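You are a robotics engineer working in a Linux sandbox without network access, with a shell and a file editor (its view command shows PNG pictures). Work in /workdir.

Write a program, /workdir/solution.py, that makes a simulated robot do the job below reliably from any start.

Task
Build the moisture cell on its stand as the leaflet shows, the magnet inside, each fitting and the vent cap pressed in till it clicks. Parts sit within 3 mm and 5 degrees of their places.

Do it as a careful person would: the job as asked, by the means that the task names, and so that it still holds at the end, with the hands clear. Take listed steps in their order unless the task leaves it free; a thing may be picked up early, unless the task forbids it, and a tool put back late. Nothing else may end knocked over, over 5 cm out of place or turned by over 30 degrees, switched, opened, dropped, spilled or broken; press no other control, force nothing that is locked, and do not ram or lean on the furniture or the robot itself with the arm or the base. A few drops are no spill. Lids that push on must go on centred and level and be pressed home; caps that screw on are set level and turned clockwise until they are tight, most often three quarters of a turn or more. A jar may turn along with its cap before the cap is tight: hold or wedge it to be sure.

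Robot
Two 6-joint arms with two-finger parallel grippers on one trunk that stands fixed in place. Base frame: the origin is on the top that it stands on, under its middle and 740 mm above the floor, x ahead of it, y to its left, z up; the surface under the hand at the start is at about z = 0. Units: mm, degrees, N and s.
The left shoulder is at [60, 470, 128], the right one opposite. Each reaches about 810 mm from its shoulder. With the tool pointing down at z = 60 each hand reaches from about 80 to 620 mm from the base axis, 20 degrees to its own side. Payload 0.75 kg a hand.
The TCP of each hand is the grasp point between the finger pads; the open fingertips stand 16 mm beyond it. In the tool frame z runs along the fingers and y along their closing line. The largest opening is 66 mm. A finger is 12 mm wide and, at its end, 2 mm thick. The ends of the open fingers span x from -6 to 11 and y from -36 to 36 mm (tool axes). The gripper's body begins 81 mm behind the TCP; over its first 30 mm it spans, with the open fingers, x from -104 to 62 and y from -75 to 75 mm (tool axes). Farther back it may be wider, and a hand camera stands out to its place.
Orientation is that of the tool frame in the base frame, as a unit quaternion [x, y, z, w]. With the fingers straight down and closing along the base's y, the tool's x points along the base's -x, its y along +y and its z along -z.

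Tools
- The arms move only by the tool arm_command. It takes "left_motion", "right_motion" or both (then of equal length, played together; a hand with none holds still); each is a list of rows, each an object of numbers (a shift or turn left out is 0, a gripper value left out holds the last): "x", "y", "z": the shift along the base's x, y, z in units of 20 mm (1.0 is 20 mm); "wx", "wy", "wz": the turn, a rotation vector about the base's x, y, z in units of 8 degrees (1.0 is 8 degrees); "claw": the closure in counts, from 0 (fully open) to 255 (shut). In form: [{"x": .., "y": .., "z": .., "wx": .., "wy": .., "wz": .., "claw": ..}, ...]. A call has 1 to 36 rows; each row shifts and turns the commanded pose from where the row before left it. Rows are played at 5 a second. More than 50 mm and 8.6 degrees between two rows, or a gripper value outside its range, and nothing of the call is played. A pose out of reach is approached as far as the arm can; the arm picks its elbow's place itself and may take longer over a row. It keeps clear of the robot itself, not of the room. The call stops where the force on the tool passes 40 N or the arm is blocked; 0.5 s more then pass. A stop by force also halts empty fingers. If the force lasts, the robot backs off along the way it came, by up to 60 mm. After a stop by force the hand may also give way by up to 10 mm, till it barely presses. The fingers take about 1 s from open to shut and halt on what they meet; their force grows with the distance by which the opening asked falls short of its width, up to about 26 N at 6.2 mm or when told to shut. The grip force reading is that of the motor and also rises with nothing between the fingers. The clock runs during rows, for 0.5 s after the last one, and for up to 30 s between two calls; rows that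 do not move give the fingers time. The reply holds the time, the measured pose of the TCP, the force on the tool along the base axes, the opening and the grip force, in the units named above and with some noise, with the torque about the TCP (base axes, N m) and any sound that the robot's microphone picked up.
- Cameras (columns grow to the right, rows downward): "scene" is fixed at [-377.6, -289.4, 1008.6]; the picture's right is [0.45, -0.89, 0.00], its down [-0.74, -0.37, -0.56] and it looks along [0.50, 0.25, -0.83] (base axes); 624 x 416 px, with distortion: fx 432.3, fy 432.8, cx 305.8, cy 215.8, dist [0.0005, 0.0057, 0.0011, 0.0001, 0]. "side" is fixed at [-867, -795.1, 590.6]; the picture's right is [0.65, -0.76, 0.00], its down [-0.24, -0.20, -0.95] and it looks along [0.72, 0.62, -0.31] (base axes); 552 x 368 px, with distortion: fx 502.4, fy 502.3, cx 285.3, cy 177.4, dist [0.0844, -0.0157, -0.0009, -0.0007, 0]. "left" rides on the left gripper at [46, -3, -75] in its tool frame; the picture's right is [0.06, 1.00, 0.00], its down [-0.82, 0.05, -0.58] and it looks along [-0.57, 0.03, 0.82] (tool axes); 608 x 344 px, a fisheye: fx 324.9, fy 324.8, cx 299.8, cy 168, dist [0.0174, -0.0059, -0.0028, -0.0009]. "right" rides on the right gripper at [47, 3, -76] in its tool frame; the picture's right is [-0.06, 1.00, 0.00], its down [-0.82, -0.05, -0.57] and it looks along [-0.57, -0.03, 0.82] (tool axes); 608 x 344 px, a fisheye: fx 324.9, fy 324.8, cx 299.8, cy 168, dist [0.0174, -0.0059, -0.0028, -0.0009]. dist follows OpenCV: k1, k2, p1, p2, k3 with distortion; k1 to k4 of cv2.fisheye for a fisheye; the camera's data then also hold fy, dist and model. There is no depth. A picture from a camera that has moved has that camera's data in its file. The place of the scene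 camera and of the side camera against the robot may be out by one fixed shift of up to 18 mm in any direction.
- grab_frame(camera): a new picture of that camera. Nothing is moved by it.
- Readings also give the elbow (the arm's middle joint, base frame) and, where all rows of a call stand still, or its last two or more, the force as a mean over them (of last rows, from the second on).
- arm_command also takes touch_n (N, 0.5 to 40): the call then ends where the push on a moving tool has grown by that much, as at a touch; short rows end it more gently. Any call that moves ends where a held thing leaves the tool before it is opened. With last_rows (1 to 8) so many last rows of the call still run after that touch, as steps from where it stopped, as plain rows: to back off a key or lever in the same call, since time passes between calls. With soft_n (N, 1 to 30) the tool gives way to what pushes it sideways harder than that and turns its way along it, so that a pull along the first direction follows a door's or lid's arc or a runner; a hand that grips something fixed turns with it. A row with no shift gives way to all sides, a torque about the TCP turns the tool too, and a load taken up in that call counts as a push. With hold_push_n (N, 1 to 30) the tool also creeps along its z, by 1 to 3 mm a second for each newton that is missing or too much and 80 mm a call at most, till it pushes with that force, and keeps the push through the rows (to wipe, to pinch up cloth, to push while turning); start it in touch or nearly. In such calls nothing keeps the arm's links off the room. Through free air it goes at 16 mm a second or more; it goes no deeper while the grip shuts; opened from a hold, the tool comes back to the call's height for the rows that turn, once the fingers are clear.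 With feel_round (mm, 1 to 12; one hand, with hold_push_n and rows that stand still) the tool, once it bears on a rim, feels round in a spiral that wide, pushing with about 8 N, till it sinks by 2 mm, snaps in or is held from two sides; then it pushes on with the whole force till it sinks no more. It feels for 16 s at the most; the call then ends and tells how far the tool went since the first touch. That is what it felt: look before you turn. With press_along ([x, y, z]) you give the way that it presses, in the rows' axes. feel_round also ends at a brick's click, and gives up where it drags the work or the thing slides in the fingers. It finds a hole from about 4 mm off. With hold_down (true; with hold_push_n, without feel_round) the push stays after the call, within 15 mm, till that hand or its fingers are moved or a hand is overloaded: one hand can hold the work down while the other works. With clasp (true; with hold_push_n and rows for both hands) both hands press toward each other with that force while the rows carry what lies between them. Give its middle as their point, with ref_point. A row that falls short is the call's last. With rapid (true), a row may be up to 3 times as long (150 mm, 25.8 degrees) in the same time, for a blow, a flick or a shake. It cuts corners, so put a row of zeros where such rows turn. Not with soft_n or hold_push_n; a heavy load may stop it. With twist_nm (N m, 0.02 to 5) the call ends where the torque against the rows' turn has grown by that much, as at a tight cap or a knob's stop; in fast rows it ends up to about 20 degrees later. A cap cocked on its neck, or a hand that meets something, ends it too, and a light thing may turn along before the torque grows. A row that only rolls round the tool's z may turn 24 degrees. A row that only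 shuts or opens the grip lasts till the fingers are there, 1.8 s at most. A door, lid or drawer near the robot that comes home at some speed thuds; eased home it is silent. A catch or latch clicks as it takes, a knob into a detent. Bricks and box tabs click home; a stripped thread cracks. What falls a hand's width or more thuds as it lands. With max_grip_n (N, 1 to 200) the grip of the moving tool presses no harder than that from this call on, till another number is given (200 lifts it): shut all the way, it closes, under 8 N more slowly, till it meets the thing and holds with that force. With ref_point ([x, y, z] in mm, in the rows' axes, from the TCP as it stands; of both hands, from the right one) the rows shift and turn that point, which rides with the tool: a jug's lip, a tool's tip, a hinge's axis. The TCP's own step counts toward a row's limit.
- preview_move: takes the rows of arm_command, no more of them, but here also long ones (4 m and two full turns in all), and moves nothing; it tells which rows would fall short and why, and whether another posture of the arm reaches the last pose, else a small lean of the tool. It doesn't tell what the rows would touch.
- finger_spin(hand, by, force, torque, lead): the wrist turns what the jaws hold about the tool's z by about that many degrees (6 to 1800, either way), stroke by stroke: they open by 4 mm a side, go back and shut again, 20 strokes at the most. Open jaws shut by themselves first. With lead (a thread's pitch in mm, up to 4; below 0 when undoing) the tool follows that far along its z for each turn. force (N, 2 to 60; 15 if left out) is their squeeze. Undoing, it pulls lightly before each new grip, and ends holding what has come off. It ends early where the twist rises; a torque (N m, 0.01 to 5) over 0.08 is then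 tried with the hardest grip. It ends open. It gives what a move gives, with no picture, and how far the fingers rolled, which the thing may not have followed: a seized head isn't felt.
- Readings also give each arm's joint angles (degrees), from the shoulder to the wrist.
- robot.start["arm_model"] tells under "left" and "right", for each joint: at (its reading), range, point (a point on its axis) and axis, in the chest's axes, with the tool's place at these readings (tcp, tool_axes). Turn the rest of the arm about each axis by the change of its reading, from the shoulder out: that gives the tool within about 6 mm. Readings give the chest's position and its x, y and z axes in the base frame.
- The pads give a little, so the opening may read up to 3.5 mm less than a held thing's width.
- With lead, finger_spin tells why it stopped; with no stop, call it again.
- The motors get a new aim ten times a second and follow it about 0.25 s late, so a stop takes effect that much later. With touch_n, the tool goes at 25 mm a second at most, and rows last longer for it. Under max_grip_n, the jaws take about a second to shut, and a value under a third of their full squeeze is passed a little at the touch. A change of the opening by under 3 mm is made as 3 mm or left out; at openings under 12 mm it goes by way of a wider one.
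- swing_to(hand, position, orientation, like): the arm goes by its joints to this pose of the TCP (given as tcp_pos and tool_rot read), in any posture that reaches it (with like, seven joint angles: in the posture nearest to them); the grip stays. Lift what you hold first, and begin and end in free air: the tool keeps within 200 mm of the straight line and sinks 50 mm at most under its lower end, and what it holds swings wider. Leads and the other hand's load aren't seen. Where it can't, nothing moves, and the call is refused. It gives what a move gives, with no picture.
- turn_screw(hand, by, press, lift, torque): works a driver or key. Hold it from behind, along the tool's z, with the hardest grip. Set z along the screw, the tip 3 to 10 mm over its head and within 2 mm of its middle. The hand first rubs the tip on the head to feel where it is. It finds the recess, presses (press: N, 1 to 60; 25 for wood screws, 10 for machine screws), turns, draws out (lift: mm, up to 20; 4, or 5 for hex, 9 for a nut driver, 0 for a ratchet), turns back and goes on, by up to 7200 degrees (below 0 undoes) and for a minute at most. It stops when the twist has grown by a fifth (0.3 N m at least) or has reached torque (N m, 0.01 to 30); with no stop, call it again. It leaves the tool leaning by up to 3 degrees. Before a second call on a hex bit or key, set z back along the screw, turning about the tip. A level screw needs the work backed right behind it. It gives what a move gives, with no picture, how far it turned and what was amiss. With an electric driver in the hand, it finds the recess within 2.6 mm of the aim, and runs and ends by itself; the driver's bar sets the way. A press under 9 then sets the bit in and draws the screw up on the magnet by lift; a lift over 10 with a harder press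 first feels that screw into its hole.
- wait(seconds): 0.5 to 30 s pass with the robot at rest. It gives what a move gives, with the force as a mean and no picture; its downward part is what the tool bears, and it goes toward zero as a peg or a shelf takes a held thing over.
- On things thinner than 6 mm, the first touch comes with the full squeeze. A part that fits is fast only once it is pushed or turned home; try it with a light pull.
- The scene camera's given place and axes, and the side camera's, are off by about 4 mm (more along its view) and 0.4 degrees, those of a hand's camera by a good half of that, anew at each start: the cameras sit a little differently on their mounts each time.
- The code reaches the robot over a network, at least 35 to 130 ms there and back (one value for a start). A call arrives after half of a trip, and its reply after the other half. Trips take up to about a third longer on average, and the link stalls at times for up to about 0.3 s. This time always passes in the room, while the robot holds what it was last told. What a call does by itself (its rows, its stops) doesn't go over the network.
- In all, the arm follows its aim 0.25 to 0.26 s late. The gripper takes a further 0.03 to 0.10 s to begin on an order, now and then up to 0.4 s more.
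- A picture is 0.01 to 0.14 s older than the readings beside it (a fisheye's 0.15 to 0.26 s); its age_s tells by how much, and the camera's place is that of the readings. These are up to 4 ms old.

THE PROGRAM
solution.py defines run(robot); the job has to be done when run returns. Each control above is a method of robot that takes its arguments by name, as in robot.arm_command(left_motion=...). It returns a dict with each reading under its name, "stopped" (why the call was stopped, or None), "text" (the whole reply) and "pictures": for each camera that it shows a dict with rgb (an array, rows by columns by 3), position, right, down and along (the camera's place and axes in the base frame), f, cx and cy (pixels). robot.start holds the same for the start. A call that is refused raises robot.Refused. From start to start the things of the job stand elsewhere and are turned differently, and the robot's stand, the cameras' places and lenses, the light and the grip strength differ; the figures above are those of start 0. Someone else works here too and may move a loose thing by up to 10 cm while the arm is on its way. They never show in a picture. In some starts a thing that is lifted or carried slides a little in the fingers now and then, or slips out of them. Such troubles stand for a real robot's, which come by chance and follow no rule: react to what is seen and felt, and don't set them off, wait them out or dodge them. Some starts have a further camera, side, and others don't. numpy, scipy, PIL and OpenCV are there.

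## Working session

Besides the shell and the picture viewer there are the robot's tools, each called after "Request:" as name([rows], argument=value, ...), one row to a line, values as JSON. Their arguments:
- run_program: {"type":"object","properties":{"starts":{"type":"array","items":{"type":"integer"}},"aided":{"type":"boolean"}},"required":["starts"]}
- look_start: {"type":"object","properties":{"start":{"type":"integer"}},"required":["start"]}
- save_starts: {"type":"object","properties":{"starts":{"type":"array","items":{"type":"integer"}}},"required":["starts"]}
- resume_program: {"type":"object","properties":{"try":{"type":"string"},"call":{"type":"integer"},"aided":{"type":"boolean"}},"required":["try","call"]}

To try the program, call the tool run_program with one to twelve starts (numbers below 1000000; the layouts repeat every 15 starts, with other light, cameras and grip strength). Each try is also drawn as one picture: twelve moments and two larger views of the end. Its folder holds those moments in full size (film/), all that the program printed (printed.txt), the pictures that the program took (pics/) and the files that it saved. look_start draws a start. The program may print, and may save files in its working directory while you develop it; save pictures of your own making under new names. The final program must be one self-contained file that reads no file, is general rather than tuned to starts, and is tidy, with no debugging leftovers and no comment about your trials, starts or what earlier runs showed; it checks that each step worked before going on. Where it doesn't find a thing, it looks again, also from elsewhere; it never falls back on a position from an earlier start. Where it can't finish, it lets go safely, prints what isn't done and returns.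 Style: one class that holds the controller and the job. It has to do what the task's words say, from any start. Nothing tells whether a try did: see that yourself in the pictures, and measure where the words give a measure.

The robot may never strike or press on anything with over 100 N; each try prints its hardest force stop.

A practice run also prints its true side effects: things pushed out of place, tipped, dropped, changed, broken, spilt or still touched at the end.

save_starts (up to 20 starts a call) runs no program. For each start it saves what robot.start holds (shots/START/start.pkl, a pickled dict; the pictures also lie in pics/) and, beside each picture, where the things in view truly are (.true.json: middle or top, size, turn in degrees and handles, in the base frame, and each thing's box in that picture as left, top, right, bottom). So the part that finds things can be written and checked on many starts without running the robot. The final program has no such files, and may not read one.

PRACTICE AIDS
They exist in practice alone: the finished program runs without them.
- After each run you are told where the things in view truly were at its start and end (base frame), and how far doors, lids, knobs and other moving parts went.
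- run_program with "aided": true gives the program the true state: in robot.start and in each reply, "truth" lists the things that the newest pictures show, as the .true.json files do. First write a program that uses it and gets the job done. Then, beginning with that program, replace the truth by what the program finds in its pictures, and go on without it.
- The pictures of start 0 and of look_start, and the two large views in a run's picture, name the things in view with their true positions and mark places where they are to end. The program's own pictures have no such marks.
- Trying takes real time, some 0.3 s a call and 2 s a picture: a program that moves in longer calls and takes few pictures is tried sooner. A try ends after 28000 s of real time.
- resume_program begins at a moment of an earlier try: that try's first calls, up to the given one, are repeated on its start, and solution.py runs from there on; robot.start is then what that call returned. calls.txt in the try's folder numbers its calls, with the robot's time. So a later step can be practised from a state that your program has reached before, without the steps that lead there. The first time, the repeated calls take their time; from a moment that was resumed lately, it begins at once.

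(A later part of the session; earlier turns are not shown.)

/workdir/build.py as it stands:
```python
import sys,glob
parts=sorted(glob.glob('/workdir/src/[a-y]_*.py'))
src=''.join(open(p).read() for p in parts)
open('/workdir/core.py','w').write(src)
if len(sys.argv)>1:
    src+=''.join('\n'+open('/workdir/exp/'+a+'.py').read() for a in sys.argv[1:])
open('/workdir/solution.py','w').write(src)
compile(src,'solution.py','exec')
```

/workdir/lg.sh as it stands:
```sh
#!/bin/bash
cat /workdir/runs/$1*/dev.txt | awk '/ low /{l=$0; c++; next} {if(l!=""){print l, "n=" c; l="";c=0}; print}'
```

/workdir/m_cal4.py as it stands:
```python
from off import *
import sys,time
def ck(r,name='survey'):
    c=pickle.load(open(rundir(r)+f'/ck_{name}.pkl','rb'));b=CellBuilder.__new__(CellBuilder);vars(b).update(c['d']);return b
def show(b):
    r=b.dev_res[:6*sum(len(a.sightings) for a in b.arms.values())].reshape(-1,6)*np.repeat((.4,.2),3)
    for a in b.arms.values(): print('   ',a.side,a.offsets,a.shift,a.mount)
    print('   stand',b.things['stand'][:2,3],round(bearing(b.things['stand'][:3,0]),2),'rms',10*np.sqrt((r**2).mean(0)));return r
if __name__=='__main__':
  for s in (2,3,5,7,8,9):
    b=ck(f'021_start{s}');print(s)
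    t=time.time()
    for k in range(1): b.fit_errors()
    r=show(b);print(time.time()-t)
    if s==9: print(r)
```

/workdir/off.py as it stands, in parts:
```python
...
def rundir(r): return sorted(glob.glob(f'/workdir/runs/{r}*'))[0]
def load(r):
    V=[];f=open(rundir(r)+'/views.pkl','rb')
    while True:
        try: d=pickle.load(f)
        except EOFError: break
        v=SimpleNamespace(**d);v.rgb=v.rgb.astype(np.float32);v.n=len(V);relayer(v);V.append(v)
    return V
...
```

View /workdir/runs/028_start31/film.png

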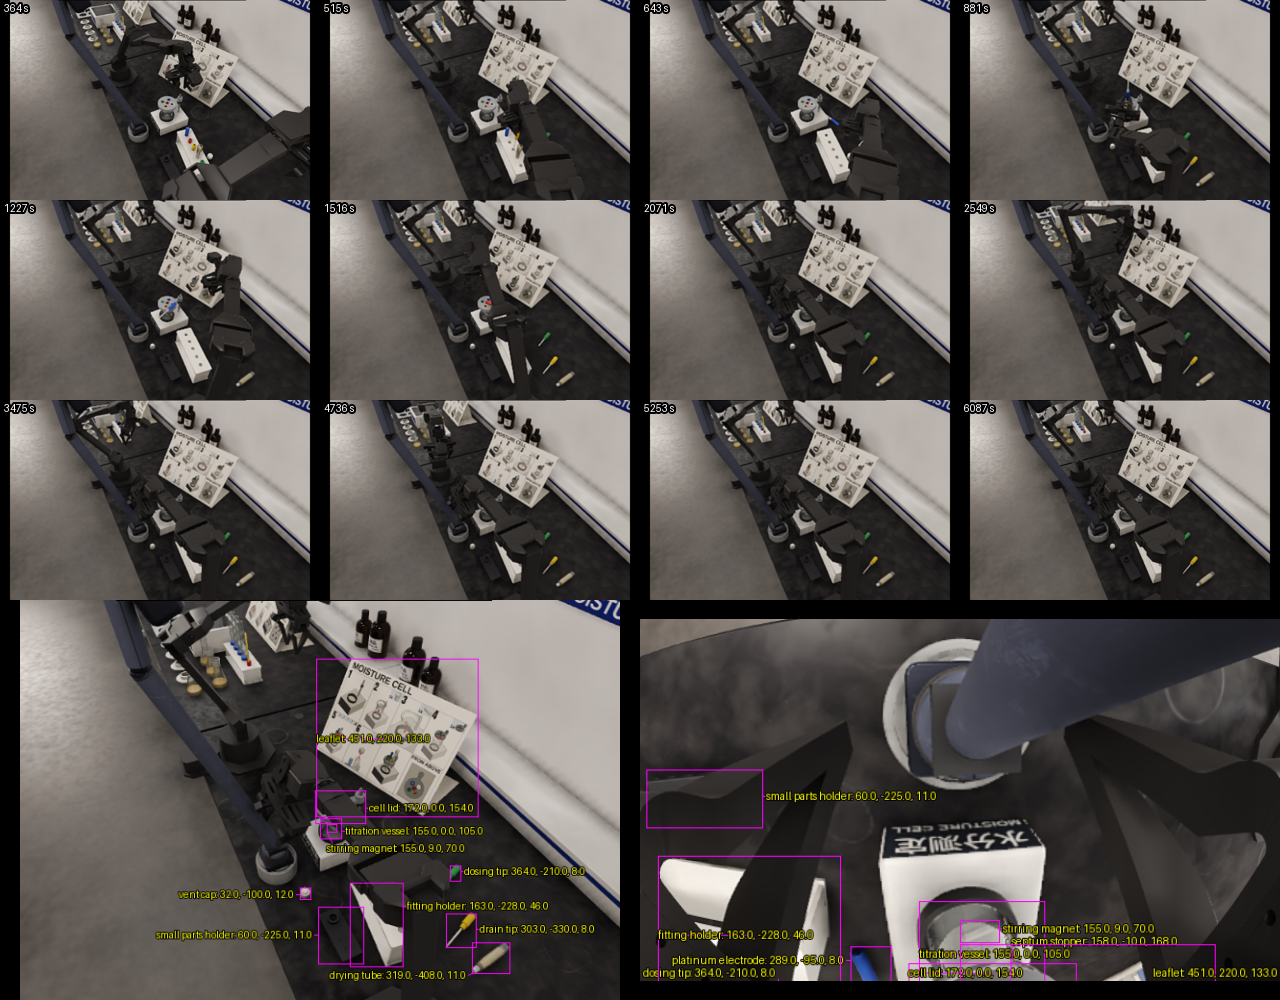

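```bash
cd /workdir; ./lg.sh 028 | grep -v 'candidates.*\[\]$' | sed -n '150,400p' | grep -v ' low \| cell ' | cut -c1-170 | awk '!/candidates/||c++<6' | head -90; grep -n RESULT runs/028*/dev.txt; grep -n -A3 -e '--- 579 ' runs/028*/texts.txt | cut -c1-400
```

```text
  sight septum stopper [-0.4 -0.3 -0.0] 90 match 0.92 sight 1.0 view 37 [0.92]
  grip miss [-11.9   2.6   6.0  -0.2   3.4   0.3] moved [ 1.8 -0.2  0.0  0.0  0.5 -0.1] op 14.3
  placing 16.19 0.0
      T 600 septum stopper true-believed [ 8.8  2.4 -2.2] tilt 3 bel 3.55
  load 38 [-0.2 -1.0 -1.6  0.3  0.0 -0.0] 0.82 | [ 0.2 -1.3 -2.0 -0.2 -0.0 -0.4] 0.84 
  BLOCKED 18.15 start 12.0 aside (0, 0)
      T 613 septum stopper true-believed [ 9.6  1.4  4.3] tilt 2 bel 2.76
  load 39 [ 0.3  0.5  1.2 -0.1  0.1 -0.0] 0.23 | [ 0.9  1.1  1.2  0.3 -0.6  0.3] 0.26 
  BLOCKED 11.59 start 12.0 aside (0, 1.3)
      T 626 septum stopper true-believed [ 9.9  2.2  4.0] tilt 2 bel 2.64
  load 40 [ 0.3  0.3  1.2 -0.1  0.1  0.0] 0.3 | [-0.9 -1.3 -8.3 -0.4  0.4 -0.3] 0.32 
  BLOCKED 12.35 start 12.0 aside (0, -1.3)
      T 639 septum stopper true-believed [ 10.1   1.8   4.1] tilt 2 bel 3.01
  load 41 [ 0.3  0.1  1.3 -0.0  0.1  0.0] 0.23 | [-1.1 -1.3 -7.6 -0.4  0.6 -0.3] 0.3 
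  BLOCKED 10.84 start 12.0 aside (1.3, 0)
      T 652 septum stopper true-believed [ 9.3  1.8  3.4] tilt 2 bel 3.06
  load 42 [ 0.2  0.2  1.2 -0.1  0.1 -0.0] 0.32 | [-1.4 -0.9 -8.9 -0.4  0.6 -0.3] 0.22 
  BLOCKED 11.41 start 12.0 aside (-1.3, 0)
      T 665 septum stopper true-believed [ 9.4  2.0  4.3] tilt 2 bel 2.94
  load 43 [ 0.3  0.3  1.4 -0.1  0.1 -0.0] 0.27 | [-1.1  0.7 -8.5  0.3  0.3  0.2] 0.33 
  BLOCKED 11.36 start 12.0 aside (0, 2.6)
      T 678 septum stopper true-believed [ 9.3  1.8  4.4] tilt 2 bel 2.86
  load 44 [ 0.3  0.2  1.2 -0.0  0.1  0.0] 0.3 | [ 0.4 -1.2 -9.1 -0.4 -0.5 -0.4] 0.21 
  BLOCKED 10.2 start 12.0 aside (0, -2.6)
      T MOVED 690 arm_command lid [173.0  -4.0 155.0] -> [172.0  -1.0 154.0] tilt 0 yaw -89.0
      T MOVED 690 arm_command platinum electrode [134.0 -56.0 167.0] -> [130.0 -50.0 168.0] tilt 90 yaw 124.0
      T 691 septum stopper true-believed [ 9.9  1.2  3.9] tilt 2 bel 3.1
  load 45 [ 0.2  0.2  1.1 -0.1  0.1 -0.0] 0.29 | [ 0.9  0.8  1.0  0.4 -0.5  0.3] 0.32 
  BLOCKED 10.69 start 12.0 aside (0, 0)
      T MOVED 703 arm_command platinum electrode [133.0 -53.0 167.0] -> [132.0 -50.0 168.0] tilt 90 yaw 121.0
      T 704 septum stopper true-believed [ 9.5  2.1  3.5] tilt 2 bel 2.79
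  load 46 [ 0.3  0.2  1.1 -0.1  0.1  0.0] 0.29 | [ 0.4 -1.5 -9.3 -0.4 -0.5 -0.4] 0.32 
  BLOCKED 10.32 start 12.0 aside (0, 1.3)
      T MOVED 716 arm_command lid [173.0  -4.0 155.0] -> [172.0  -1.0 154.0] tilt 0 yaw -88.0
      T MOVED 716 arm_command platinum electrode [133.0 -54.0 167.0] -> [132.0 -50.0 168.0] tilt 90 yaw 119.0
      T 717 septum stopper true-believed [ 9.4  1.3  3.4] tilt 2 bel 2.9
  load 47 [ 0.2  0.4  1.0 -0.1  0.1 -0.0] 0.26 | [ 0.8  1.1  0.9  0.3 -0.6  0.3] 0.32 
  BLOCKED 10.05 start 12.0 aside (0, -1.3)
      T MOVED 729 arm_command lid [173.0  -4.0 155.0] -> [173.0  -1.0 154.0] tilt 0 yaw -88.0
      T MOVED 729 arm_command platinum electrode [135.0 -53.0 167.0] -> [133.0 -49.0 168.0] tilt 90 yaw 117.0
      T 730 septum stopper true-believed [ 9.8  1.9  3.3] tilt 2 bel 2.89
  load 48 [ 0.3  0.0  1.1  0.0  0.1  0.0] 0.33 | [ 0.9  0.8  1.0  0.4 -0.5  0.3] 0.29 
  BLOCKED 10.42 start 12.0 aside (2.6, 0)
      T MOVED 742 arm_command platinum electrode [136.0 -51.0 167.0] -> [134.0 -48.0 168.0] tilt 90 yaw 117.0
      T 743 septum stopper true-believed [ 9.4  1.7  3.3] tilt 2 bel 2.66
  load 49 [ 0.3  0.3  1.2 -0.1  0.1  0.0] 0.23 | [ 0.9  0.9  1.1  0.4 -0.5  0.3] 0.32 
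  BLOCKED 10.54 start 12.0 aside (-2.6, 0)
      T MOVED 755 arm_command lid [173.0  -4.0 155.0] -> [172.0  -1.0 154.0] tilt 0 yaw -89.0
      T MOVED 755 arm_command platinum electrode [136.0 -52.0 167.0] -> [133.0 -47.0 168.0] tilt 90 yaw 115.0
      T 756 septum stopper true-believed [ 9.6  1.6  4.1] tilt 2 bel 2.96
  load 50 [ 0.3 -0.1  1.5  0.1  0.1  0.0] 0.27 | [ 1.0  0.5  1.3  0.3 -0.5  0.2] 0.29 
  BLOCKED 11.65 start 12.0 aside (0, 4.2)
      T 769 septum stopper true-believed [ 9.3  1.5  4.4] tilt 2 bel 2.99
  load 51 [ 0.3  0.2  1.2 -0.1  0.1 -0.0] 0.3 | [-0.3 -1.4 -7.9 -0.4  0.0 -0.3] 0.24 
  BLOCKED 9.47 start 12.0 aside (0, -4.2)
      T MOVED 780 arm_command lid [172.0  -4.0 155.0] -> [ 172.0    0.0  154.0] tilt 0 yaw -89.0
      T MOVED 780 arm_command platinum electrode [135.0 -52.0 167.0] -> [131.0 -49.0 168.0] tilt 90 yaw 114.0
  PUT BACK 14.3 [330.0 -80.0   8.0]
      T 784 septum stopper true-believed [ 8.6 -1.7  1.9] tilt 84 bel 83.34
  load 52 [ 0.3 -0.1  1.4  0.0  0.1 -0.0] 0.2 | [ 4.6  0.9 -0.9  0.4  0.0  0.4] 0.81 SLID
      T 786 septum stopper true-believed [ 7.5 -2.2  6.3] tilt 86 bel 84.55
  load 53 [-0.2  0.1 -0.2 -0.0 -0.1 -0.0] 0.81 | [ 0.3  0.2 -0.7  0.2  0.2  0.1] 0.81 
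  sight septum stopper [-5.1 -7.0  0.0] 90 match 1.0 sight 1.0 view 54 [1.0, 0.46, 1.0, 0.45]
  sight septum stopper [-0.0 -0.1  0.0] 90 match 1.0 sight 1.0 view 55 [1.0]
  confirm septum stopper [324.8 -87.1   9.2] -96 90 1.0 over 1.16
plan septum stopper right 42.83 [ 48.0  17.9 113.1  32.1  27.5 -60.5] lean 28.0 16.0
  sight septum stopper [-0.2 -0.5 -0.0] 90 match 0.79 sight 0.87 view 56 [0.79]
      T MOVED 818 arm_command septum stopper [332.0 -89.0   8.0] -> [335.0 -90.0   8.0] tilt 90 yaw -7.0
  grip miss [ 1.8 -0.4 -0.4  5.7  4.0  2.2] moved [-0.3 -0.1  0.4  0.1 -0.1  0.4] op 14.3
  placing 24.89 0.0
      T 827 septum stopper true-believed [ 9.4  3.0 -1.2] tilt 3 bel 4.77
  load 57 [ 0.1 -0.4 -0.0  0.1 -0.0 -0.0] 0.29 | [ 0.6 -1.5 -0.2 -0.2 -0.3 -0.4] 0.39 
  BLOCKED 11.88 start 12.0 aside (0, 0)
      T 840 septum stopper true-believed [ 7.9  6.0  0.7] tilt 16 bel 3.93
  load 58 [ 0.3 -0.4  0.7  0.1  0.1  0.0] 0.29 | [ 0.8 -1.9  0.4 -0.1 -0.3 -0.4] 0.73 
  BLOCKED 11.37 start 12.0 aside (0, 1.3)
      T 853 septum stopper true-believed [ 7.5  6.1  0.2] tilt 15 bel 3.29
  load 59 [ 0.3 -0.3  0.8  0.1  0.1  0.0] 0.54 | [ 1.2 -1.9  0.4 -0.1 -0.5 -0.4] 0.69 
  BLOCKED 10.73 start 12.0 aside (0, -1.3)
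      T 866 septum stopper true-believed [ 7.2  7.3  1.8] tilt 26 bel 2.94
  load 60 [ 0.1  0.0  0.4 -0.0  0.0 -0.0] 0.13 | [ 1.0 -1.9  0.5 -0.1 -0.4 -0.4] 0.44 
  BLOCKED 9.13 start 12.0 aside (1.3, 0)
      T MOVED 878 arm_command lid [ 173.0    4.0  155.0] -> [ 172.0    0.0  154.0] tilt 0 yaw -90.0
      T MOVED 878 arm_command platinum electrode [128.0 -40.0 170.0] -> [289.0 -95.0   8.0] tilt 90 yaw 98.0
   call 878 {} {'heard': 'thud'}
      T 879 septum stopper true-believed [ 5.9  8.9  3.0] tilt 38 bel 3.39
  load 61 [ 0.2 -0.1  0.8  0.0  0.1 -0.0] 0.22 | [ 0.9 -1.7 -0.5 -0.2 -0.5 -0.4] 0.3 
press right 26.02 [79.9 26.0 59.2 -1.4 92.4  6.4] 0.0
  sight septum stopper [ 4.1 -2.4 -4.0] 90 match 0.89 sight 1.0 view 63 [0.42, 0.42, 0.89, 0.55]
  sight septum stopper [-3.2 -5.3  0.0] 90 match 0.74 sight 1.0 view 64 [0.74]
685:RESULT septum stopper False
1179:RESULT dosing tip False
1649:RESULT drain tip False
2152:RESULT platinum electrode False
4910:--- 579 arm_command
4911-time_s: 982.7
4912-left_tcp_pos: [257.1, 478.2, 329.3]
4913-left_tool_rot: [-0.024, 0.999, 0.04, 0.012]
```

```bash
cd /workdir; cat > /tmp/t3.py <<'E'
from m_cal4 import *
f=open(rundir('028')+'/plays.pkl','rb');P=[]
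while True:
    try:P.append(pickle.load(f))
    except EOFError:break
R=[p for p in P if p['side']=='right']
print(len(P),len(R))
for p in R:
    if 572<p['n']<584: print(p['n'],p['q'],p['read'][:3,3],p['F'],p['ok'])
print('...')
last=None
for p in R:
    if p['n']>600 and (last is None or abs(p['q']-last).max()>8): print(p['n'],p['tag'],p['q'],p['aim'],p['read'][:3,3],p['ok']);last=p['q']
E
python3 build.py; PYTHONPATH=.:$PYTHONPATH python3 /tmp/t3.py | (head -14; echo; tail -14)
```

```text
2197 1593
573 [  75.3   51.2   14.7   41.9  109.2   75.4] [  76.0   86.7  236.9] [0.94, 1.65, 0.55] True
579 [ 73.9  38.7  52.6  42.4  88.8  54.4] [  78.8   81.3  170.2] [-1.9, -6.6, -0.1] False
580 [55.2 11.5 84.8 -4.4 92.2  3.4] [ 293.5 -161.2  179.9] [0.35, 0.6, 1.79] True
582 [ 59.6  11.0  93.9 -15.7  71.8 -89.0] [ 316.2 -134.1  141.4] [2.51, 4.16, -0.11] True
...
601 septum stopper [  60.5    7.2  114.2   82.2   50.1   66.2] [  56.2    7.6  110.5   75.1   51.3   71.3] [150.3  -2.4 177.5] True
631 septum stopper [  60.4    6.0  113.3   76.4   47.5   74.7] [  56.0    8.1  110.0   68.3   48.5   79.4] [159.2  -5.3 177.5] True
782 septum stopper [ 51.5  17.6 102.7  11.9  43.6 -41.5] [ 45.7  19.8 101.7  21.1  41.0 -53.7] [326.2 -89.4  55.3] True
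795 septum stopper [ 51.3  19.1 105.0  14.5  35.6 -44.8] [ 45.5  22.0 103.3  26.0  33.6 -59.0] [333.7 -81.7  39.0] True
804 septum stopper [ 53.5  12.9 106.0   6.4  42.8 -34.0] [ 47.1  13.7 105.3  15.8  39.2 -46.5] [316.1 -98.8  73.0] True
806 septum stopper [56.6 29.0 67.5 -0.1 93.7  3.2] [ 52.6  28.6  67.9   0.2  88.0   0.2] [314.0 -85.9 131.0] True
808 septum stopper [ 60.6  18.7  82.4 -13.8  74.2 -90.5] [ 54.9  20.9  77.8  -8.7  75.0 -97.3] [327.8 -87.7 141.2] True
811 septum stopper [ 49.3   8.5 115.0  17.6  35.5 -44.2] [ 42.8  10.5 113.8  30.0  33.2 -59.4] [ 312.4 -122.5   68.1] True
```

```bash
cd /workdir; PYTHONPATH=.:$PYTHONPATH python3 /tmp/t3.py > /tmp/o.txt; wc -l /tmp/o.txt; awk 'NR>14' /tmp/o.txt | awk '{print}' | sed -n '1,200p' | tail -22; sed -n '4910,4935p' runs/028*/texts.txt | grep -i 'right\|stop' | cut -c1-300; ./lg.sh 028 | grep -v 'candidates.*\[\]$' | sed -n '/^press right 26.02/,$p' | grep -v ' low \| cell ' | cut -c1-170 | head -30
```

```text
30 /tmp/o.txt
819 septum stopper [ 51.6  16.4 113.1  15.1  26.5 -39.5] [ 45.3  19.2 111.8  31.1  23.9 -58.7] [325.8 -97.6  28.2] True
823 septum stopper [ 54.6  14.4 111.5   2.5  31.2 -23.1] [ 48.8  15.4 110.1  15.3  27.1 -39.2] [318.3 -98.2  43.3] True
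825 septum stopper [  61.5    4.8  115.3   88.6   45.9   72.3] [  57.2    6.4  111.8   80.6   47.6   77.9] [ 154.6    5.1  198.9] True
834 septum stopper [  60.0    4.6  114.8   80.2   47.0   77.7] [  56.2    6.8  111.8   70.3   49.2   83.8] [160.9  -7.0 186.2] True
892 septum stopper [ 56.6  -4.0 122.7  80.7  49.1  79.2] [ 51.8  -2.6 118.8  73.2  51.8  83.8] [158.4 -50.1 202.9] True
894 septum stopper [ 81.5  33.8  41.2  -4.4 109.1  12.2] [77.7 26.2 52.7 -4.0 98.3  8.8] [ 146.5   14.4  222.6] True
902 septum stopper [ 81.5  30.7  49.7  -5.0 101.8  10.3] [77.0 23.9 59.5 -4.5 91.8  7.1] [ 150.0   14.7  206.8] True
913 septum stopper [ 82.5  14.5  54.3  -3.2 104.4   5.3] [76.7  8.0 64.0 -1.0 94.7  1.1] [127.5 -38.9 313.5] True
915 septum stopper [ 84.1  28.1  34.8 -13.9 110.9 -98.5] [  77.7   27.4   35.8   -8.7  109.9 -101.8] [ 153.9    2.8  307.2] True
917 septum stopper [  81.9   29.1   38.0    0.2  122.3    2.5] [ 76.8  21.6  49.8   1.2 112.0  -0.9] [121.6 -32.5 280.4] True
953 septum stopper [  84.0   32.9   29.6    1.7  126.2    2.9] [ -1.2 -31.2 100.3  -4.0 106.0   0.8] [102.0 -23.0 288.2] True
1009 septum stopper [ 87.2  16.2  66.0   8.2  94.4  55.3] [ 76.8  20.3  50.8  -4.0 110.6   2.7] [ 53.6 -19.5 242.2] True
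1011 septum stopper [ 96.9  10.8  80.1   6.0  72.6  99.8] [ -1.2 -29.8  98.9  -4.0 107.6   2.8] [-16.1  -4.5 216.2] True
1032 septum stopper [ 93.4   9.8  80.6  11.8  77.5  91.0] [ 67.8  29.0  38.0  -4.0 120.7  -1.0] [ -6.4 -21.4 220.3] True
1038 septum stopper [ 96.0   9.7  82.1  10.0  73.2  99.6] [ -1.2 -31.2 100.3  -4.0 111.2   0.6] [-21.4 -15.2 214.1] True
1043 septum stopper [ 93.7  14.8  76.9  13.7  79.3  87.9] [ 86.3  19.6  53.7  -4.1 114.5  -1.2] [-16.5  -8.6 202.2] True
right_tcp_pos: [78.8, 81.3, 170.2]
right_tool_rot: [-0.15, 0.92, 0.157, -0.326]
right_ft_force: [-1.9, -6.6, -0.1]
right_wrist_torque: [0.0, -0.07, 0.01]
right_opening: 65.4
right_grasp_force: 0.1
right_joint angles: [73.9, 38.8, 0.0, 52.5, 42.6, 88.9, 54.3]
right_elbow: [125.1, -245.1, 324.0]
right joints allow a turn about the tool's z of: [120.0, -230.0]
stops so far: 2, the hardest at 47 N
stopped in row 7 (right hand): the force on the tool passed its limit at 47 N (the readings are from after the stop); the commanded pose is now the measured one
press right 26.02 [79.9 26.0 59.2 -1.4 92.4  6.4] 0.0
  sight septum stopper [ 4.1 -2.4 -4.0] 90 match 0.89 sight 1.0 view 63 [0.42, 0.42, 0.89, 0.55]
  sight septum stopper [-3.2 -5.3  0.0] 90 match 0.74 sight 1.0 view 64 [0.74]
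  confirm septum stopper [148.5  -8.0 168.7] 112 90 0.83 over 98.65
  candidates septum stopper [(0.0, [162.0, 31.0, 82.0], 180)]
  candidates septum stopper [(0.2, [171.0, -129.0, 100.0], 90)]
  sight septum stopper [33.7 30.7 -0.0] 90 match 0.16 sight 1.0 view 67 [0.0, 0.0, 0.16, 0.0]
  candidates septum stopper [(0.0, [163.0, 30.0, 82.0], 180)]
  candidates septum stopper [(0.0, [167.0, 29.0, 82.0], 180)]
  candidates septum stopper [(0.3, [8.0, -173.0, 8.0], 90)]
  sight septum stopper [ 26.3 -40.7   0.0] 90 match 0.0 sight 0.0 view 77 [0.0, 0.0, 0.0, 0.0]
  candidates septum stopper [(0.0, [168.0, 25.0, 82.0], 180)]
  candidates septum stopper [(0.0, [169.0, 24.0, 82.0], 180)]
  candidates septum stopper [(0.0, [171.0, 15.0, 70.0], 90), (0.0, [164.0, 25.0, 82.0], 180)]
      T MOVED 977 arm_command bottle cap [ 734.0  412.0  197.0] -> [ 725.0  507.0  227.0] tilt 0 yaw -93.0
      T MOVED 977 arm_command reagent bottle [ 734.0  412.0  139.0] -> [ 725.0  507.0  154.0] tilt 0 yaw -93.0
      T MOVED 978 grab_frame bottle cap [ 725.0  507.0  227.0] -> [ 734.0  412.0  197.0] tilt 0 yaw -71.0
      T MOVED 978 grab_frame reagent bottle [ 725.0  507.0  154.0] -> [ 734.0  412.0  139.0] tilt 0 yaw -71.0
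      T MOVED 978 grab_frame bottle cap [ 734.0  412.0  197.0] -> [ 725.0  507.0  227.0] tilt 0 yaw -93.0
      T MOVED 978 grab_frame reagent bottle [ 734.0  412.0  139.0] -> [ 725.0  507.0  154.0] tilt 0 yaw -93.0
  candidates septum stopper [(0.0, [178.0, -4.0, 70.0], 90), (0.0, [165.0, 23.0, 82.0], 180)]
  candidates septum stopper [(0.0, [176.0, 1.0, 70.0], 90), (0.0, [183.0, -10.0, 82.0], 180)]
  candidates septum stopper [(0.0, [176.0, 0.0, 70.0], 90), (0.0, [186.0, -9.0, 82.0], 180)]
  candidates septum stopper [(0.0, [187.0, -9.0, 82.0], 180)]
      T MOVED 1002 arm_command bottle cap [ 725.0  507.0  227.0] -> [ 734.0  412.0  197.0] tilt 0 yaw -71.0
      T MOVED 1002 arm_command reagent bottle [ 725.0  507.0  154.0] -> [ 734.0  412.0  139.0] tilt 0 yaw -71.0
      T MOVED 1003 grab_frame bottle cap [ 734.0  412.0  197.0] -> [ 725.0  507.0  227.0] tilt 0 yaw -93.0
      T MOVED 1003 grab_frame bottle cap [ 725.0  507.0  227.0] -> [ 734.0  412.0  197.0] tilt 0 yaw -71.0
      T MOVED 1003 grab_frame reagent bottle [ 734.0  412.0  139.0] -> [ 725.0  507.0  154.0] tilt 0 yaw -93.0
      T MOVED 1003 grab_frame reagent bottle [ 725.0  507.0  154.0] -> [ 734.0  412.0  139.0] tilt 0 yaw -71.0
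```

```bash
cd /workdir; cat > /tmp/t4.py <<'E'
from m_cal4 import *
f=open(rundir('028')+'/plays.pkl','rb');P=[]
while True:
    try:P.append(pickle.load(f))
    except EOFError:break
for p in P:
    if 540<p['n']<600 : print(p['n'],p['side'][0],p['q'],p['aim'],p['read'][:3,3],p['F'],p['ok'])
E
PYTHONPATH=.:$PYTHONPATH python3 /tmp/t4.py | sed -n '14,32p'; grep -n "^ *57[3-9]\|^ *580" runs/028*/calls.txt | cut -c1-200
```

```text
568 r [  75.0   49.5   16.4   40.2  111.3   71.6] [ 74.8   2.3  77.8  -4.0 102.1  -1.1] [  82.1   75.6  240.1] [0.7, 1.3, 1.2] True
570 r [  75.3   51.3   13.5   41.8  110.3   75.7] [ 67.2 -26.3 108.5  -4.0 100.7  -1.1] [  76.5   83.5  240.6] [-0.1, -2.9, 1.0] True
573 r [  75.3   51.2   14.7   41.9  109.2   75.4] [ -1.2 -31.2 100.3  -4.0 106.0   0.6] [  76.0   86.7  236.9] [0.94, 1.65, 0.55] True
574 l [ -2.0 -27.8  96.6   4.7 110.3  -3.3] [ -1.9 -27.7  96.7   4.4 110.2  -3.6] [ 256.1  478.5  330.5] [0.0, 0.53, 0.01] True
575 l [-46.2  -5.7  88.1  -2.0  91.7  41.9] [-46.6  -5.6  87.1  -1.5  91.8  42.0] [ 295.7  214.5  273.5] [-3.13, 3.7, -3.46] True
577 l [ -2.4 -27.8  96.8   4.8 109.8  -3.3] [ -2.0 -28.2  97.4   4.8 109.9  -3.8] [ 257.3  477.7  329.5] [2.89, -1.0, 2.87] True
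579 r [ 73.9  38.7  52.6  42.4  88.8  54.4] [ 71.1  36.1  55.5  39.8  86.2  51.8] [  78.8   81.3  170.2] [-1.9, -6.6, -0.1] False
580 r [55.2 11.5 84.8 -4.4 92.2  3.4] [50.0 11.7 85.6 -4.0 86.1 -0.8] [ 293.5 -161.2  179.9] [0.35, 0.6, 1.79] True
582 r [ 59.6  11.0  93.9 -15.7  71.8 -89.0] [ 53.3  13.2  89.8 -10.7  71.5 -96.6] [ 316.2 -134.1  141.4] [2.51, 4.16, -0.11] True
584 r [ 59.6  10.8  94.2 -15.8  71.2 -89.2] [ 53.3  13.2  89.8 -10.7  71.5 -96.6] [ 316.4 -134.0  140.9] [3.15, 5.06, 0.15] True
585 r [  50.8   36.6   68.5    5.6   94.9 -166.3] [  47.3   44.3   55.8    4.7  103.4 -168.8] [ 328.6 -110.3   68.5] [-4.78, -5.52, -0.29] True
587 r [  51.0   35.2   79.5    5.0   86.6 -166.8] [  47.9   42.1   68.8    3.6   94.6 -169.2] [ 311.6 -130.9   27.9] [-0.1, -0.2, 0.6] True
588 r [  51.0   35.9   78.7    4.7   88.1 -166.8] [  47.9   42.9   67.2    3.1   96.2 -169.2] [ 311.7 -133.5   27.3] [-4.0, -5.3, 0.2] True
589 r [  51.0   36.0   78.5    4.6   88.8 -166.8] [  47.9   42.9   67.2    2.9   97.0 -169.2] [ 310.9 -134.4   28.1] [-2.1, -2.4, 0.1] True
590 r [  51.0   35.9   78.5    4.2   89.3 -166.8] [  47.9   42.9   67.2    2.7   97.0 -168.9] [ 311.2 -136.6   29.4] [-3.5, -4.3, 0.7] True
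591 r [  51.0   35.9   78.5    4.3   89.3 -166.8] [  47.9   42.9   67.2    3.0   97.0 -168.9] [ 310.7 -136.4   29.6] [-3.0, -4.7, 0.7] True
592 r [  51.1   36.0   79.1    4.0   87.1 -166.8] [  47.9   43.1   68.2    2.3   94.9 -168.9] [ 313.7 -134.0   23.6] [1.3, 0.4, 1.2] True
593 r [  51.0   36.5   79.1    3.6   86.0 -166.6] [  47.9   43.3   68.3    2.1   93.1 -168.9] [ 316.4 -132.8   18.2] [-1.7, -2.4, 1.4] True
594 r [  51.0   36.5   79.1    3.6   85.4 -166.7] [  47.9   43.3   68.3    2.1   93.1 -168.9] [ 317.6 -131.6   17.5] [0.78, 0.27, 3.35] True
573:573 968.8 s arm_command
574:574 970.5 s arm_command
575:575 975.2 s arm_command
576:576 975.2 s grab_frame
577:577 980.1 s arm_command
578:578 980.9 s arm_command
579:579 982.7 s arm_command
580:580 988.0 s arm_command
```

```bash
cd /workdir; PYTHONPATH=.:$PYTHONPATH python3 /tmp/t4.py | sed -n '1,14p'; python3 - <<'E'
import re
t=open('/workdir/runs/028_start31/texts.txt').read()
B=re.split(r'^--- ',t,flags=re.M)[1:]
import collections
C=collections.Counter()
for b in B:
    n=int(b.split()[0])
    ex=[l for l in b.split('\n')[1:] if l and not re.match(r'(left|right)[_ ]|time_s|chest|stops so',l)]
    for l in ex: C[re.sub(r'[-\d.]+','#',l)[:150]]+=1
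    if 528<n<572 and ex: print(n,[l[:200] for l in ex])
print(C.most_common(12))
E
cat > /tmp/t5.py <<'E'
from m_cal4 import *
f=open(rundir('028')+'/plays.pkl','rb');P=[]
while True:
    try:P.append(pickle.load(f))
    except EOFError:break
for p in P:
    if 522<p['n']<541 or 915<p['n']<955 and p['side']=='right': print(p['n'],p['side'][0],p['q'],p['aim'],p['read'][:3,3],p['F'],p['ok'])
E
PYTHONPATH=.:$PYTHONPATH python3 /tmp/t5.py
```

```text
541 r [  76.5   24.9   42.4    8.2  105.7  118.9] [53.0 12.7 87.7 -4.0 81.6 -0.8] [ 145.8    3.8  294.1] [1.94, 9.47, 4.75] True
544 r [  68.8   34.9   38.4   20.5  115.3   62.0] [  48.9   41.3   59.5    1.2  101.9 -169.8] [172.5  -4.6 239.5] [3.88, 10.81, 3.7] True
546 r [  68.8   35.1   37.4   20.6  116.3   61.8] [  48.9   41.3   59.5    1.2  101.9 -169.8] [172.3  -5.9 243.1] [-0.67, -1.07, -1.48] True
548 r [  70.0   40.4   29.8   25.1  120.1   47.3] [50.5 15.5 87.4 -4.0 81.9 -0.8] [ 155.4    6.8  238.0] [3.75, 10.64, 3.56] True
550 r [  70.6   46.1   15.5   28.9  124.2   53.7] [ 50.9   4.2  75.3  -4.0 102.7  -0.8] [ 148.2   20.1  255.4] [-2.9, -4.4, -2.7] True
552 r [  70.7   46.9   14.1   30.1  124.4   55.5] [ 56.6  20.0  51.4  -4.0 110.4  -0.9] [ 144.8   22.0  255.5] [-1.5, -3.3, -2.2] True
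554 r [  73.1   47.4   16.5   36.2  117.9   65.0] [43.1 -7.8 90.4 -4.0 99.8 -0.7] [ 108.0   47.9  249.6] [1.2, 0.4, 0.3] True
556 r [  73.2   48.1   16.0   36.7  117.4   65.9] [ 42.9  15.9  58.0  -4.0 108.0  -0.7] [ 106.9   51.1  247.1] [0.3, 2.5, 0.8] True
558 r [  73.9   48.2   16.0   37.2  116.5   67.3] [ 60.8  -4.0  86.0  -4.0 100.4  -0.9] [  98.7   54.9  246.8] [-1.3, -4.3, -1.0] True
560 r [  73.9   48.3   16.0   37.5  115.8   67.3] [ 57.9  12.5  63.2  -4.0 106.2  -0.9] [  98.5   57.8  246.6] [-0.6, -1.0, 0.8] True
562 r [  74.9   49.0   16.2   39.6  112.4   71.1] [ 43.8 -13.4  96.6  -4.0  99.4  -0.7] [  84.3   71.0  244.0] [-1.4, -4.7, -1.0] True
564 r [  74.9   49.4   15.8   40.0  112.3   71.2] [45.6  0.8 84.3 -4.0 81.2 -0.8] [  83.3   72.2  244.2] [-0.4, -0.7, 1.5] True
566 r [  74.9   49.9   15.0   40.2  112.4   71.8] [ 30.9   5.8  73.1  -4.0 103.3  -0.7] [  83.4   73.3  243.1] [-1.5, -4.3, -0.8] True
568 r [  75.0   49.5   16.4   40.2  111.3   71.6] [ 74.8   2.3  77.8  -4.0 102.1  -1.1] [  82.1   75.6  240.1] [0.7, 1.3, 1.2] True
530 ['taken']
532 ['taken']
534 ['taken']
537 ['taken']
540 ['taken']
545 ['taken']
549 ['taken']
551 ['taken']
553 ['taken']
555 ['taken']
557 ['taken']
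559 ['taken']
561 ['taken']
563 ['taken']
565 ['taken']
567 ['taken']
569 ['taken']
571 ['taken']
[('taken', 1150), ('stopped in row # (right hand): the force on the tool passed its limit at # N (the readings are from after the stop); the commanded pose is now the mea', 1), ('heard: thud', 1)]
523 r [79.9 26.0 59.4 -1.3 92.5  6.9] [80.2 22.9 63.9 -1.9 88.4  7.6] [ 150.9   12.9  195.8] [1.1, 9.0, 2.0] True
524 r [79.9 26.0 59.5 -1.4 92.4  6.9] [80.2 22.8 64.3 -1.9 87.9  7.6] [ 150.9   13.3  195.3] [1.5, 6.7, 0.8] True
525 r [79.9 25.9 59.8 -1.4 92.0  6.9] [80.2 22.8 64.8 -2.0 87.6  7.6] [ 151.1   13.5  194.6] [2.1, 7.8, 2.3] True
526 r [79.9 25.7 60.5 -1.4 91.4  6.9] [80.2 22.8 65.2 -2.0 87.3  7.6] [ 150.8   12.9  192.3] [1.8, 8.4, 3.6] True
527 r [79.9 26.9 52.9 -1.5 97.7  6.8] [80.3 24.7 57.5 -2.2 93.6  7.0] [ 151.4   14.4  222.2] [-1.3, -8.1, -3.2] True
528 r [79.9 27.3 52.2 -1.5 97.9  6.6] [80.3 24.7 57.5 -2.2 93.6  7.0] [ 151.7   16.0  222.1] [-0.35, -2.29, -0.6] True
529 r [79.4 11.4 61.0 -1.5 97.2  1.4] [79.3  7.8 66.6 -2.2 92.6  2.1] [146.1 -39.0 304.5] [0.86, 6.74, 3.75] True
531 r [  77.6   36.0   20.1    7.6  117.8  105.5] [  77.5   30.9   30.6    6.8  112.2  105.3] [ 143.1   17.4  305.3] [-0.76, -3.5, -1.51] True
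533 r [  77.6   36.7   17.8    7.5  118.5  105.6] [ 80.0  20.0  51.4  -2.4 110.4   1.4] [ 143.6   18.0  310.0] [-1.3, -5.4, -3.1] True
536 r [  78.3   37.7   16.2    5.9  115.7  130.3] [54.3 13.0 87.2 -3.8 81.8  0.3] [ 144.8   31.7  310.5] [1.1, 3.63, 0.37] True
539 r [  76.5   25.0   42.2    8.2  105.8  118.9] [53.0 12.7 87.7 -4.0 81.6 -0.8] [ 145.7    4.1  294.1] [1.41, 9.79, 4.63] True
917 r [  81.9   29.1   38.0    0.2  122.3    2.5] [ 76.8  21.6  49.8   1.2 112.0  -0.9] [121.6 -32.5 280.4] [0.03, 2.49, 0.63] True
919 r [  82.4   29.8   34.4    0.8  125.7    3.4] [ -1.2 -31.2 100.3  -0.1 106.0   0.8] [115.8 -37.0 292.6] [-1.7, -9.0, -4.3] True
923 r [  82.4   30.0   33.9    0.8  125.7    3.5] [70.4  0.9 86.7 -1.6 94.6 -1.0] [115.5 -35.8 292.5] [-0.8, -4.2, -1.9] True
925 r [  82.4   30.4   33.5    0.8  125.6    3.5] [ 74.6   2.0  78.2  -3.0 102.0  -1.1] [115.8 -34.1 291.6] [-0.7, -8.6, -5.6] True
927 r [  82.4   30.4   33.4    0.8  125.7    3.5] [ 67.8  29.0  38.8  -4.0 115.5  -1.0] [115.7 -34.0 291.7] [-1.1, -9.4, -5.8] True
929 r [  83.7   30.6   33.1    1.1  125.9    3.5] [ 86.9  18.9  54.5  -4.1 109.3  -1.2] [105.0 -32.4 291.4] [0.8, 3.2, 3.1] True
931 r [  83.8   30.6   33.4    1.5  125.7    3.4] [ 75.6   2.3  77.8  -4.0 102.1  -1.1] [103.5 -32.1 290.3] [0.4, 7.1, 4.0] True
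933 r [  83.8   30.5   33.5    1.5  125.6    3.4] [ -1.2 -31.2 100.3  -4.0 106.0   0.6] [103.5 -32.2 290.3] [-0.3, 0.0, 0.7] True
937 r [  83.7   30.6   33.4    1.6  125.6    3.5] [ 93.4   0.6  72.4  -4.1 109.2  -1.3] [103.9 -32.1 290.6] [-1.1, -2.8, -1.6] True
939 r [  83.7   30.7   32.9    1.6  125.7    3.5] [  0.2 -31.2 100.3  -4.0 106.0   0.6] [104.1 -31.2 291.6] [-2.0, -9.8, -6.1] True
943 r [  83.6   31.6   31.5    1.5  125.9    3.4] [ 57.9  12.5  63.2  -4.0 106.2  -0.9] [105.1 -28.0 290.4] [-0.5, -7.4, -4.0] True
945 r [  83.8   31.4   31.9    1.7  125.5    3.3] [ -1.2 -31.2 100.3  -4.0 106.0   0.6] [103.3 -27.7 290.2] [-0.9, -8.5, -6.0] True
949 r [  84.0   31.7   31.5    1.7  125.6    3.0] [ 99.0  -7.6 116.3  -3.9  74.9  -1.3] [102.0 -26.5 289.4] [-0.5, -8.0, -4.2] True
951 r [  84.0   32.5   30.3    1.7  126.0    2.9] [ 67.2 -26.3 108.5  -4.0 100.7  -1.1] [102.1 -24.2 288.9] [0.5, 3.5, 3.3] True
953 r [  84.0   32.9   29.6    1.7  126.2    2.9] [ -1.2 -31.2 100.3  -4.0 106.0   0.8] [102.0 -23.0 288.2] [-1.9, -10.0, -5.3] True
```

```bash
cd /workdir; sed -n '529,541p' runs/028*/calls.txt; python3 - <<'E'
import re,collections,glob
for r in ['028_start31']+[g[5:] for g in sorted(glob.glob('runs/026*'))]:
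    t=open(f'/workdir/runs/{r}/texts.txt').read()
    B=re.split(r'^--- ',t,flags=re.M)[1:]
    C=collections.Counter()
    for b in B:
        n=int(b.split()[0])
        if r[:3]=='028' and n in(533,): print(b)
        for l in b.split('\n')[1:]: C[re.sub(r'[-\d.]+','#',l)[:110]]+=1
    if r[:3]=='028': print(C.most_common())
    else: print(r,[k for k in C if not re.match(r'(left|right)_|time_s|taken|(left|right) joints allow',k) and k])
E
```

```text
529 928.7 s arm_command
530 928.8 s grab_frame
531 935.0 s arm_command
532 935.0 s grab_frame
533 935.9 s arm_command
534 935.9 s grab_frame
535 937.8 s arm_command
536 938.8 s arm_command
537 938.8 s grab_frame
538 939.8 s arm_command
539 942.0 s arm_command
540 942.1 s grab_frame
541 944.8 s arm_command
533 arm_command
time_s: 935.9
left_tcp_pos: [256.2, 477.9, 330.2]
left_tool_rot: [-0.026, 0.999, 0.037, 0.01]
left_ft_force: [1.0, -0.7, 0.0]
left_wrist_torque: [-0.03, -0.01, 0.02]
left_opening: 32.5
left_grasp_force: 0.0
left_joint angles: [2.0, -27.7, 0.0, 96.6, -4.5, 110.2, 3.4]
left_elbow: [-26.9, 473.0, 421.2]
right_tcp_pos: [143.6, 18.0, 310.0]
right_tool_rot: [0.207, 0.975, 0.059, -0.057]
right_ft_force: [-1.3, -5.4, -3.1]
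right_wrist_torque: [0.07, -0.03, -0.04]
right_opening: 65.4
right_grasp_force: 0.0
right_joint angles: [77.6, 36.4, 0.0, 18.3, 7.5, 118.2, 105.5]
right_elbow: [107.8, -249.0, 333.9]
right hand out of reach, approached as far as the arm can: row 1 (row 1: the arm is stretched; short by 8.0 mm and 1.0 degrees)
right joints allow a turn about the tool's z of: [70.0, -280.0]
chest position: [-0.2, 0.0, 127.9]
chest axes: [[1.0, 0.0, 0.0], [0.0, 1.0, 0.0], [0.0, 0.0, 1.0]]
stops so far: 1, the hardest at 41 N

[('', 4074), ('time_s: #', 2924), ('left_tcp_pos: [#, #, #]', 2924), ('left_tool_rot: [#, #, #, #]', 2924), ('left_ft_force: [#, #, #]', 2924), ('left_wrist_torque: [#, #, #]', 2924), ('left_opening: #', 2924), ('left_grasp_force: #', 2924), ('left_joint angles: [#, #, #, #, #, #, #]', 2924), ('left_elbow: [#, #, #]', 2924), ('right_tcp_pos: [#, #, #]', 2924), ('right_tool_rot: [#, #, #, #]', 2924), ('right_ft_force: [#, #, #]', 2924), ('right_wrist_torque: [#, #, #]', 2924), ('right_opening: #', 2924), ('right_grasp_force: #', 2924), ('right_joint angles: [#, #, #, #, #, #, #]', 2924), ('right_elbow: [#, #, #]', 2924), ('chest position: [#, #, #]', 2924), ('chest axes: [[#, #, #], [#, #, #], [#, #, #]]', 2924), ('stops so far: #, the hardest at # N', 2924), ("right joints allow a turn about the tool's z of: [#, #]", 2315), ("right hand out of reach, approached as far as the arm can: row # (row #: the arm would meet the robot's body; ", 1382), ('taken', 1150), ('left_mean force: [#, #, #]', 1028), ('right_mean force: [#, #, #]', 1028), ("left joints allow a turn about the tool's z of: [#, #]", 605), ('right hand out of reach, approached as far as the arm can: row # (row #: joint # at its end (# is at the shoul', 36), ('right hand out of reach, approached as far as the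 arm can: row # (row #: the arm is stretched; short by # mm a', 15), ('stopped in row # (right hand): the force on the tool passed its limit at # N (the readings are from after the ', 1), ('heard: thud', 1)]
026_start31 ['chest position: [#, #, #]', 'chest axes: [[#, #, #], [#, #, #], [#, #, #]]', 'heard: snap']
026_start32 ['chest position: [#, #, #]', 'chest axes: [[#, #, #], [#, #, #], [#, #, #]]', 'heard: snap']
026_start33 ['chest position: [#, #, #]', 'chest axes: [[#, #, #], [#, #, #], [#, #, #]]', 'heard: snap']
026_start35 ['chest position: [#, #, #]', 'chest axes: [[#, #, #], [#, #, #], [#, #, #]]', 'heard: snap']
026_start36 ['chest position: [#, #, #]', 'chest axes: [[#, #, #], [#, #, #], [#, #, #]]', 'heard: snap']
026_start39 ['chest position: [#, #, #]', 'chest axes: [[#, #, #], [#, #, #], [#, #, #]]']
026_start40 ['chest position: [#, #, #]', 'chest axes: [[#, #, #], [#, #, #], [#, #, #]]', 'heard: snap']
026_start41 ['chest position: [#, #, #]', 'chest axes: [[#, #, #], [#, #, #], [#, #, #]]', 'heard: snap']
026_start42 ['chest position: [#, #, #]', 'chest axes: [[#, #, #], [#, #, #], [#, #, #]]', 'heard: snap']
026_start43 ['chest position: [#, #, #]', 'chest axes: [[#, #, #], [#, #, #], [#, #, #]]', 'heard: snap']
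```

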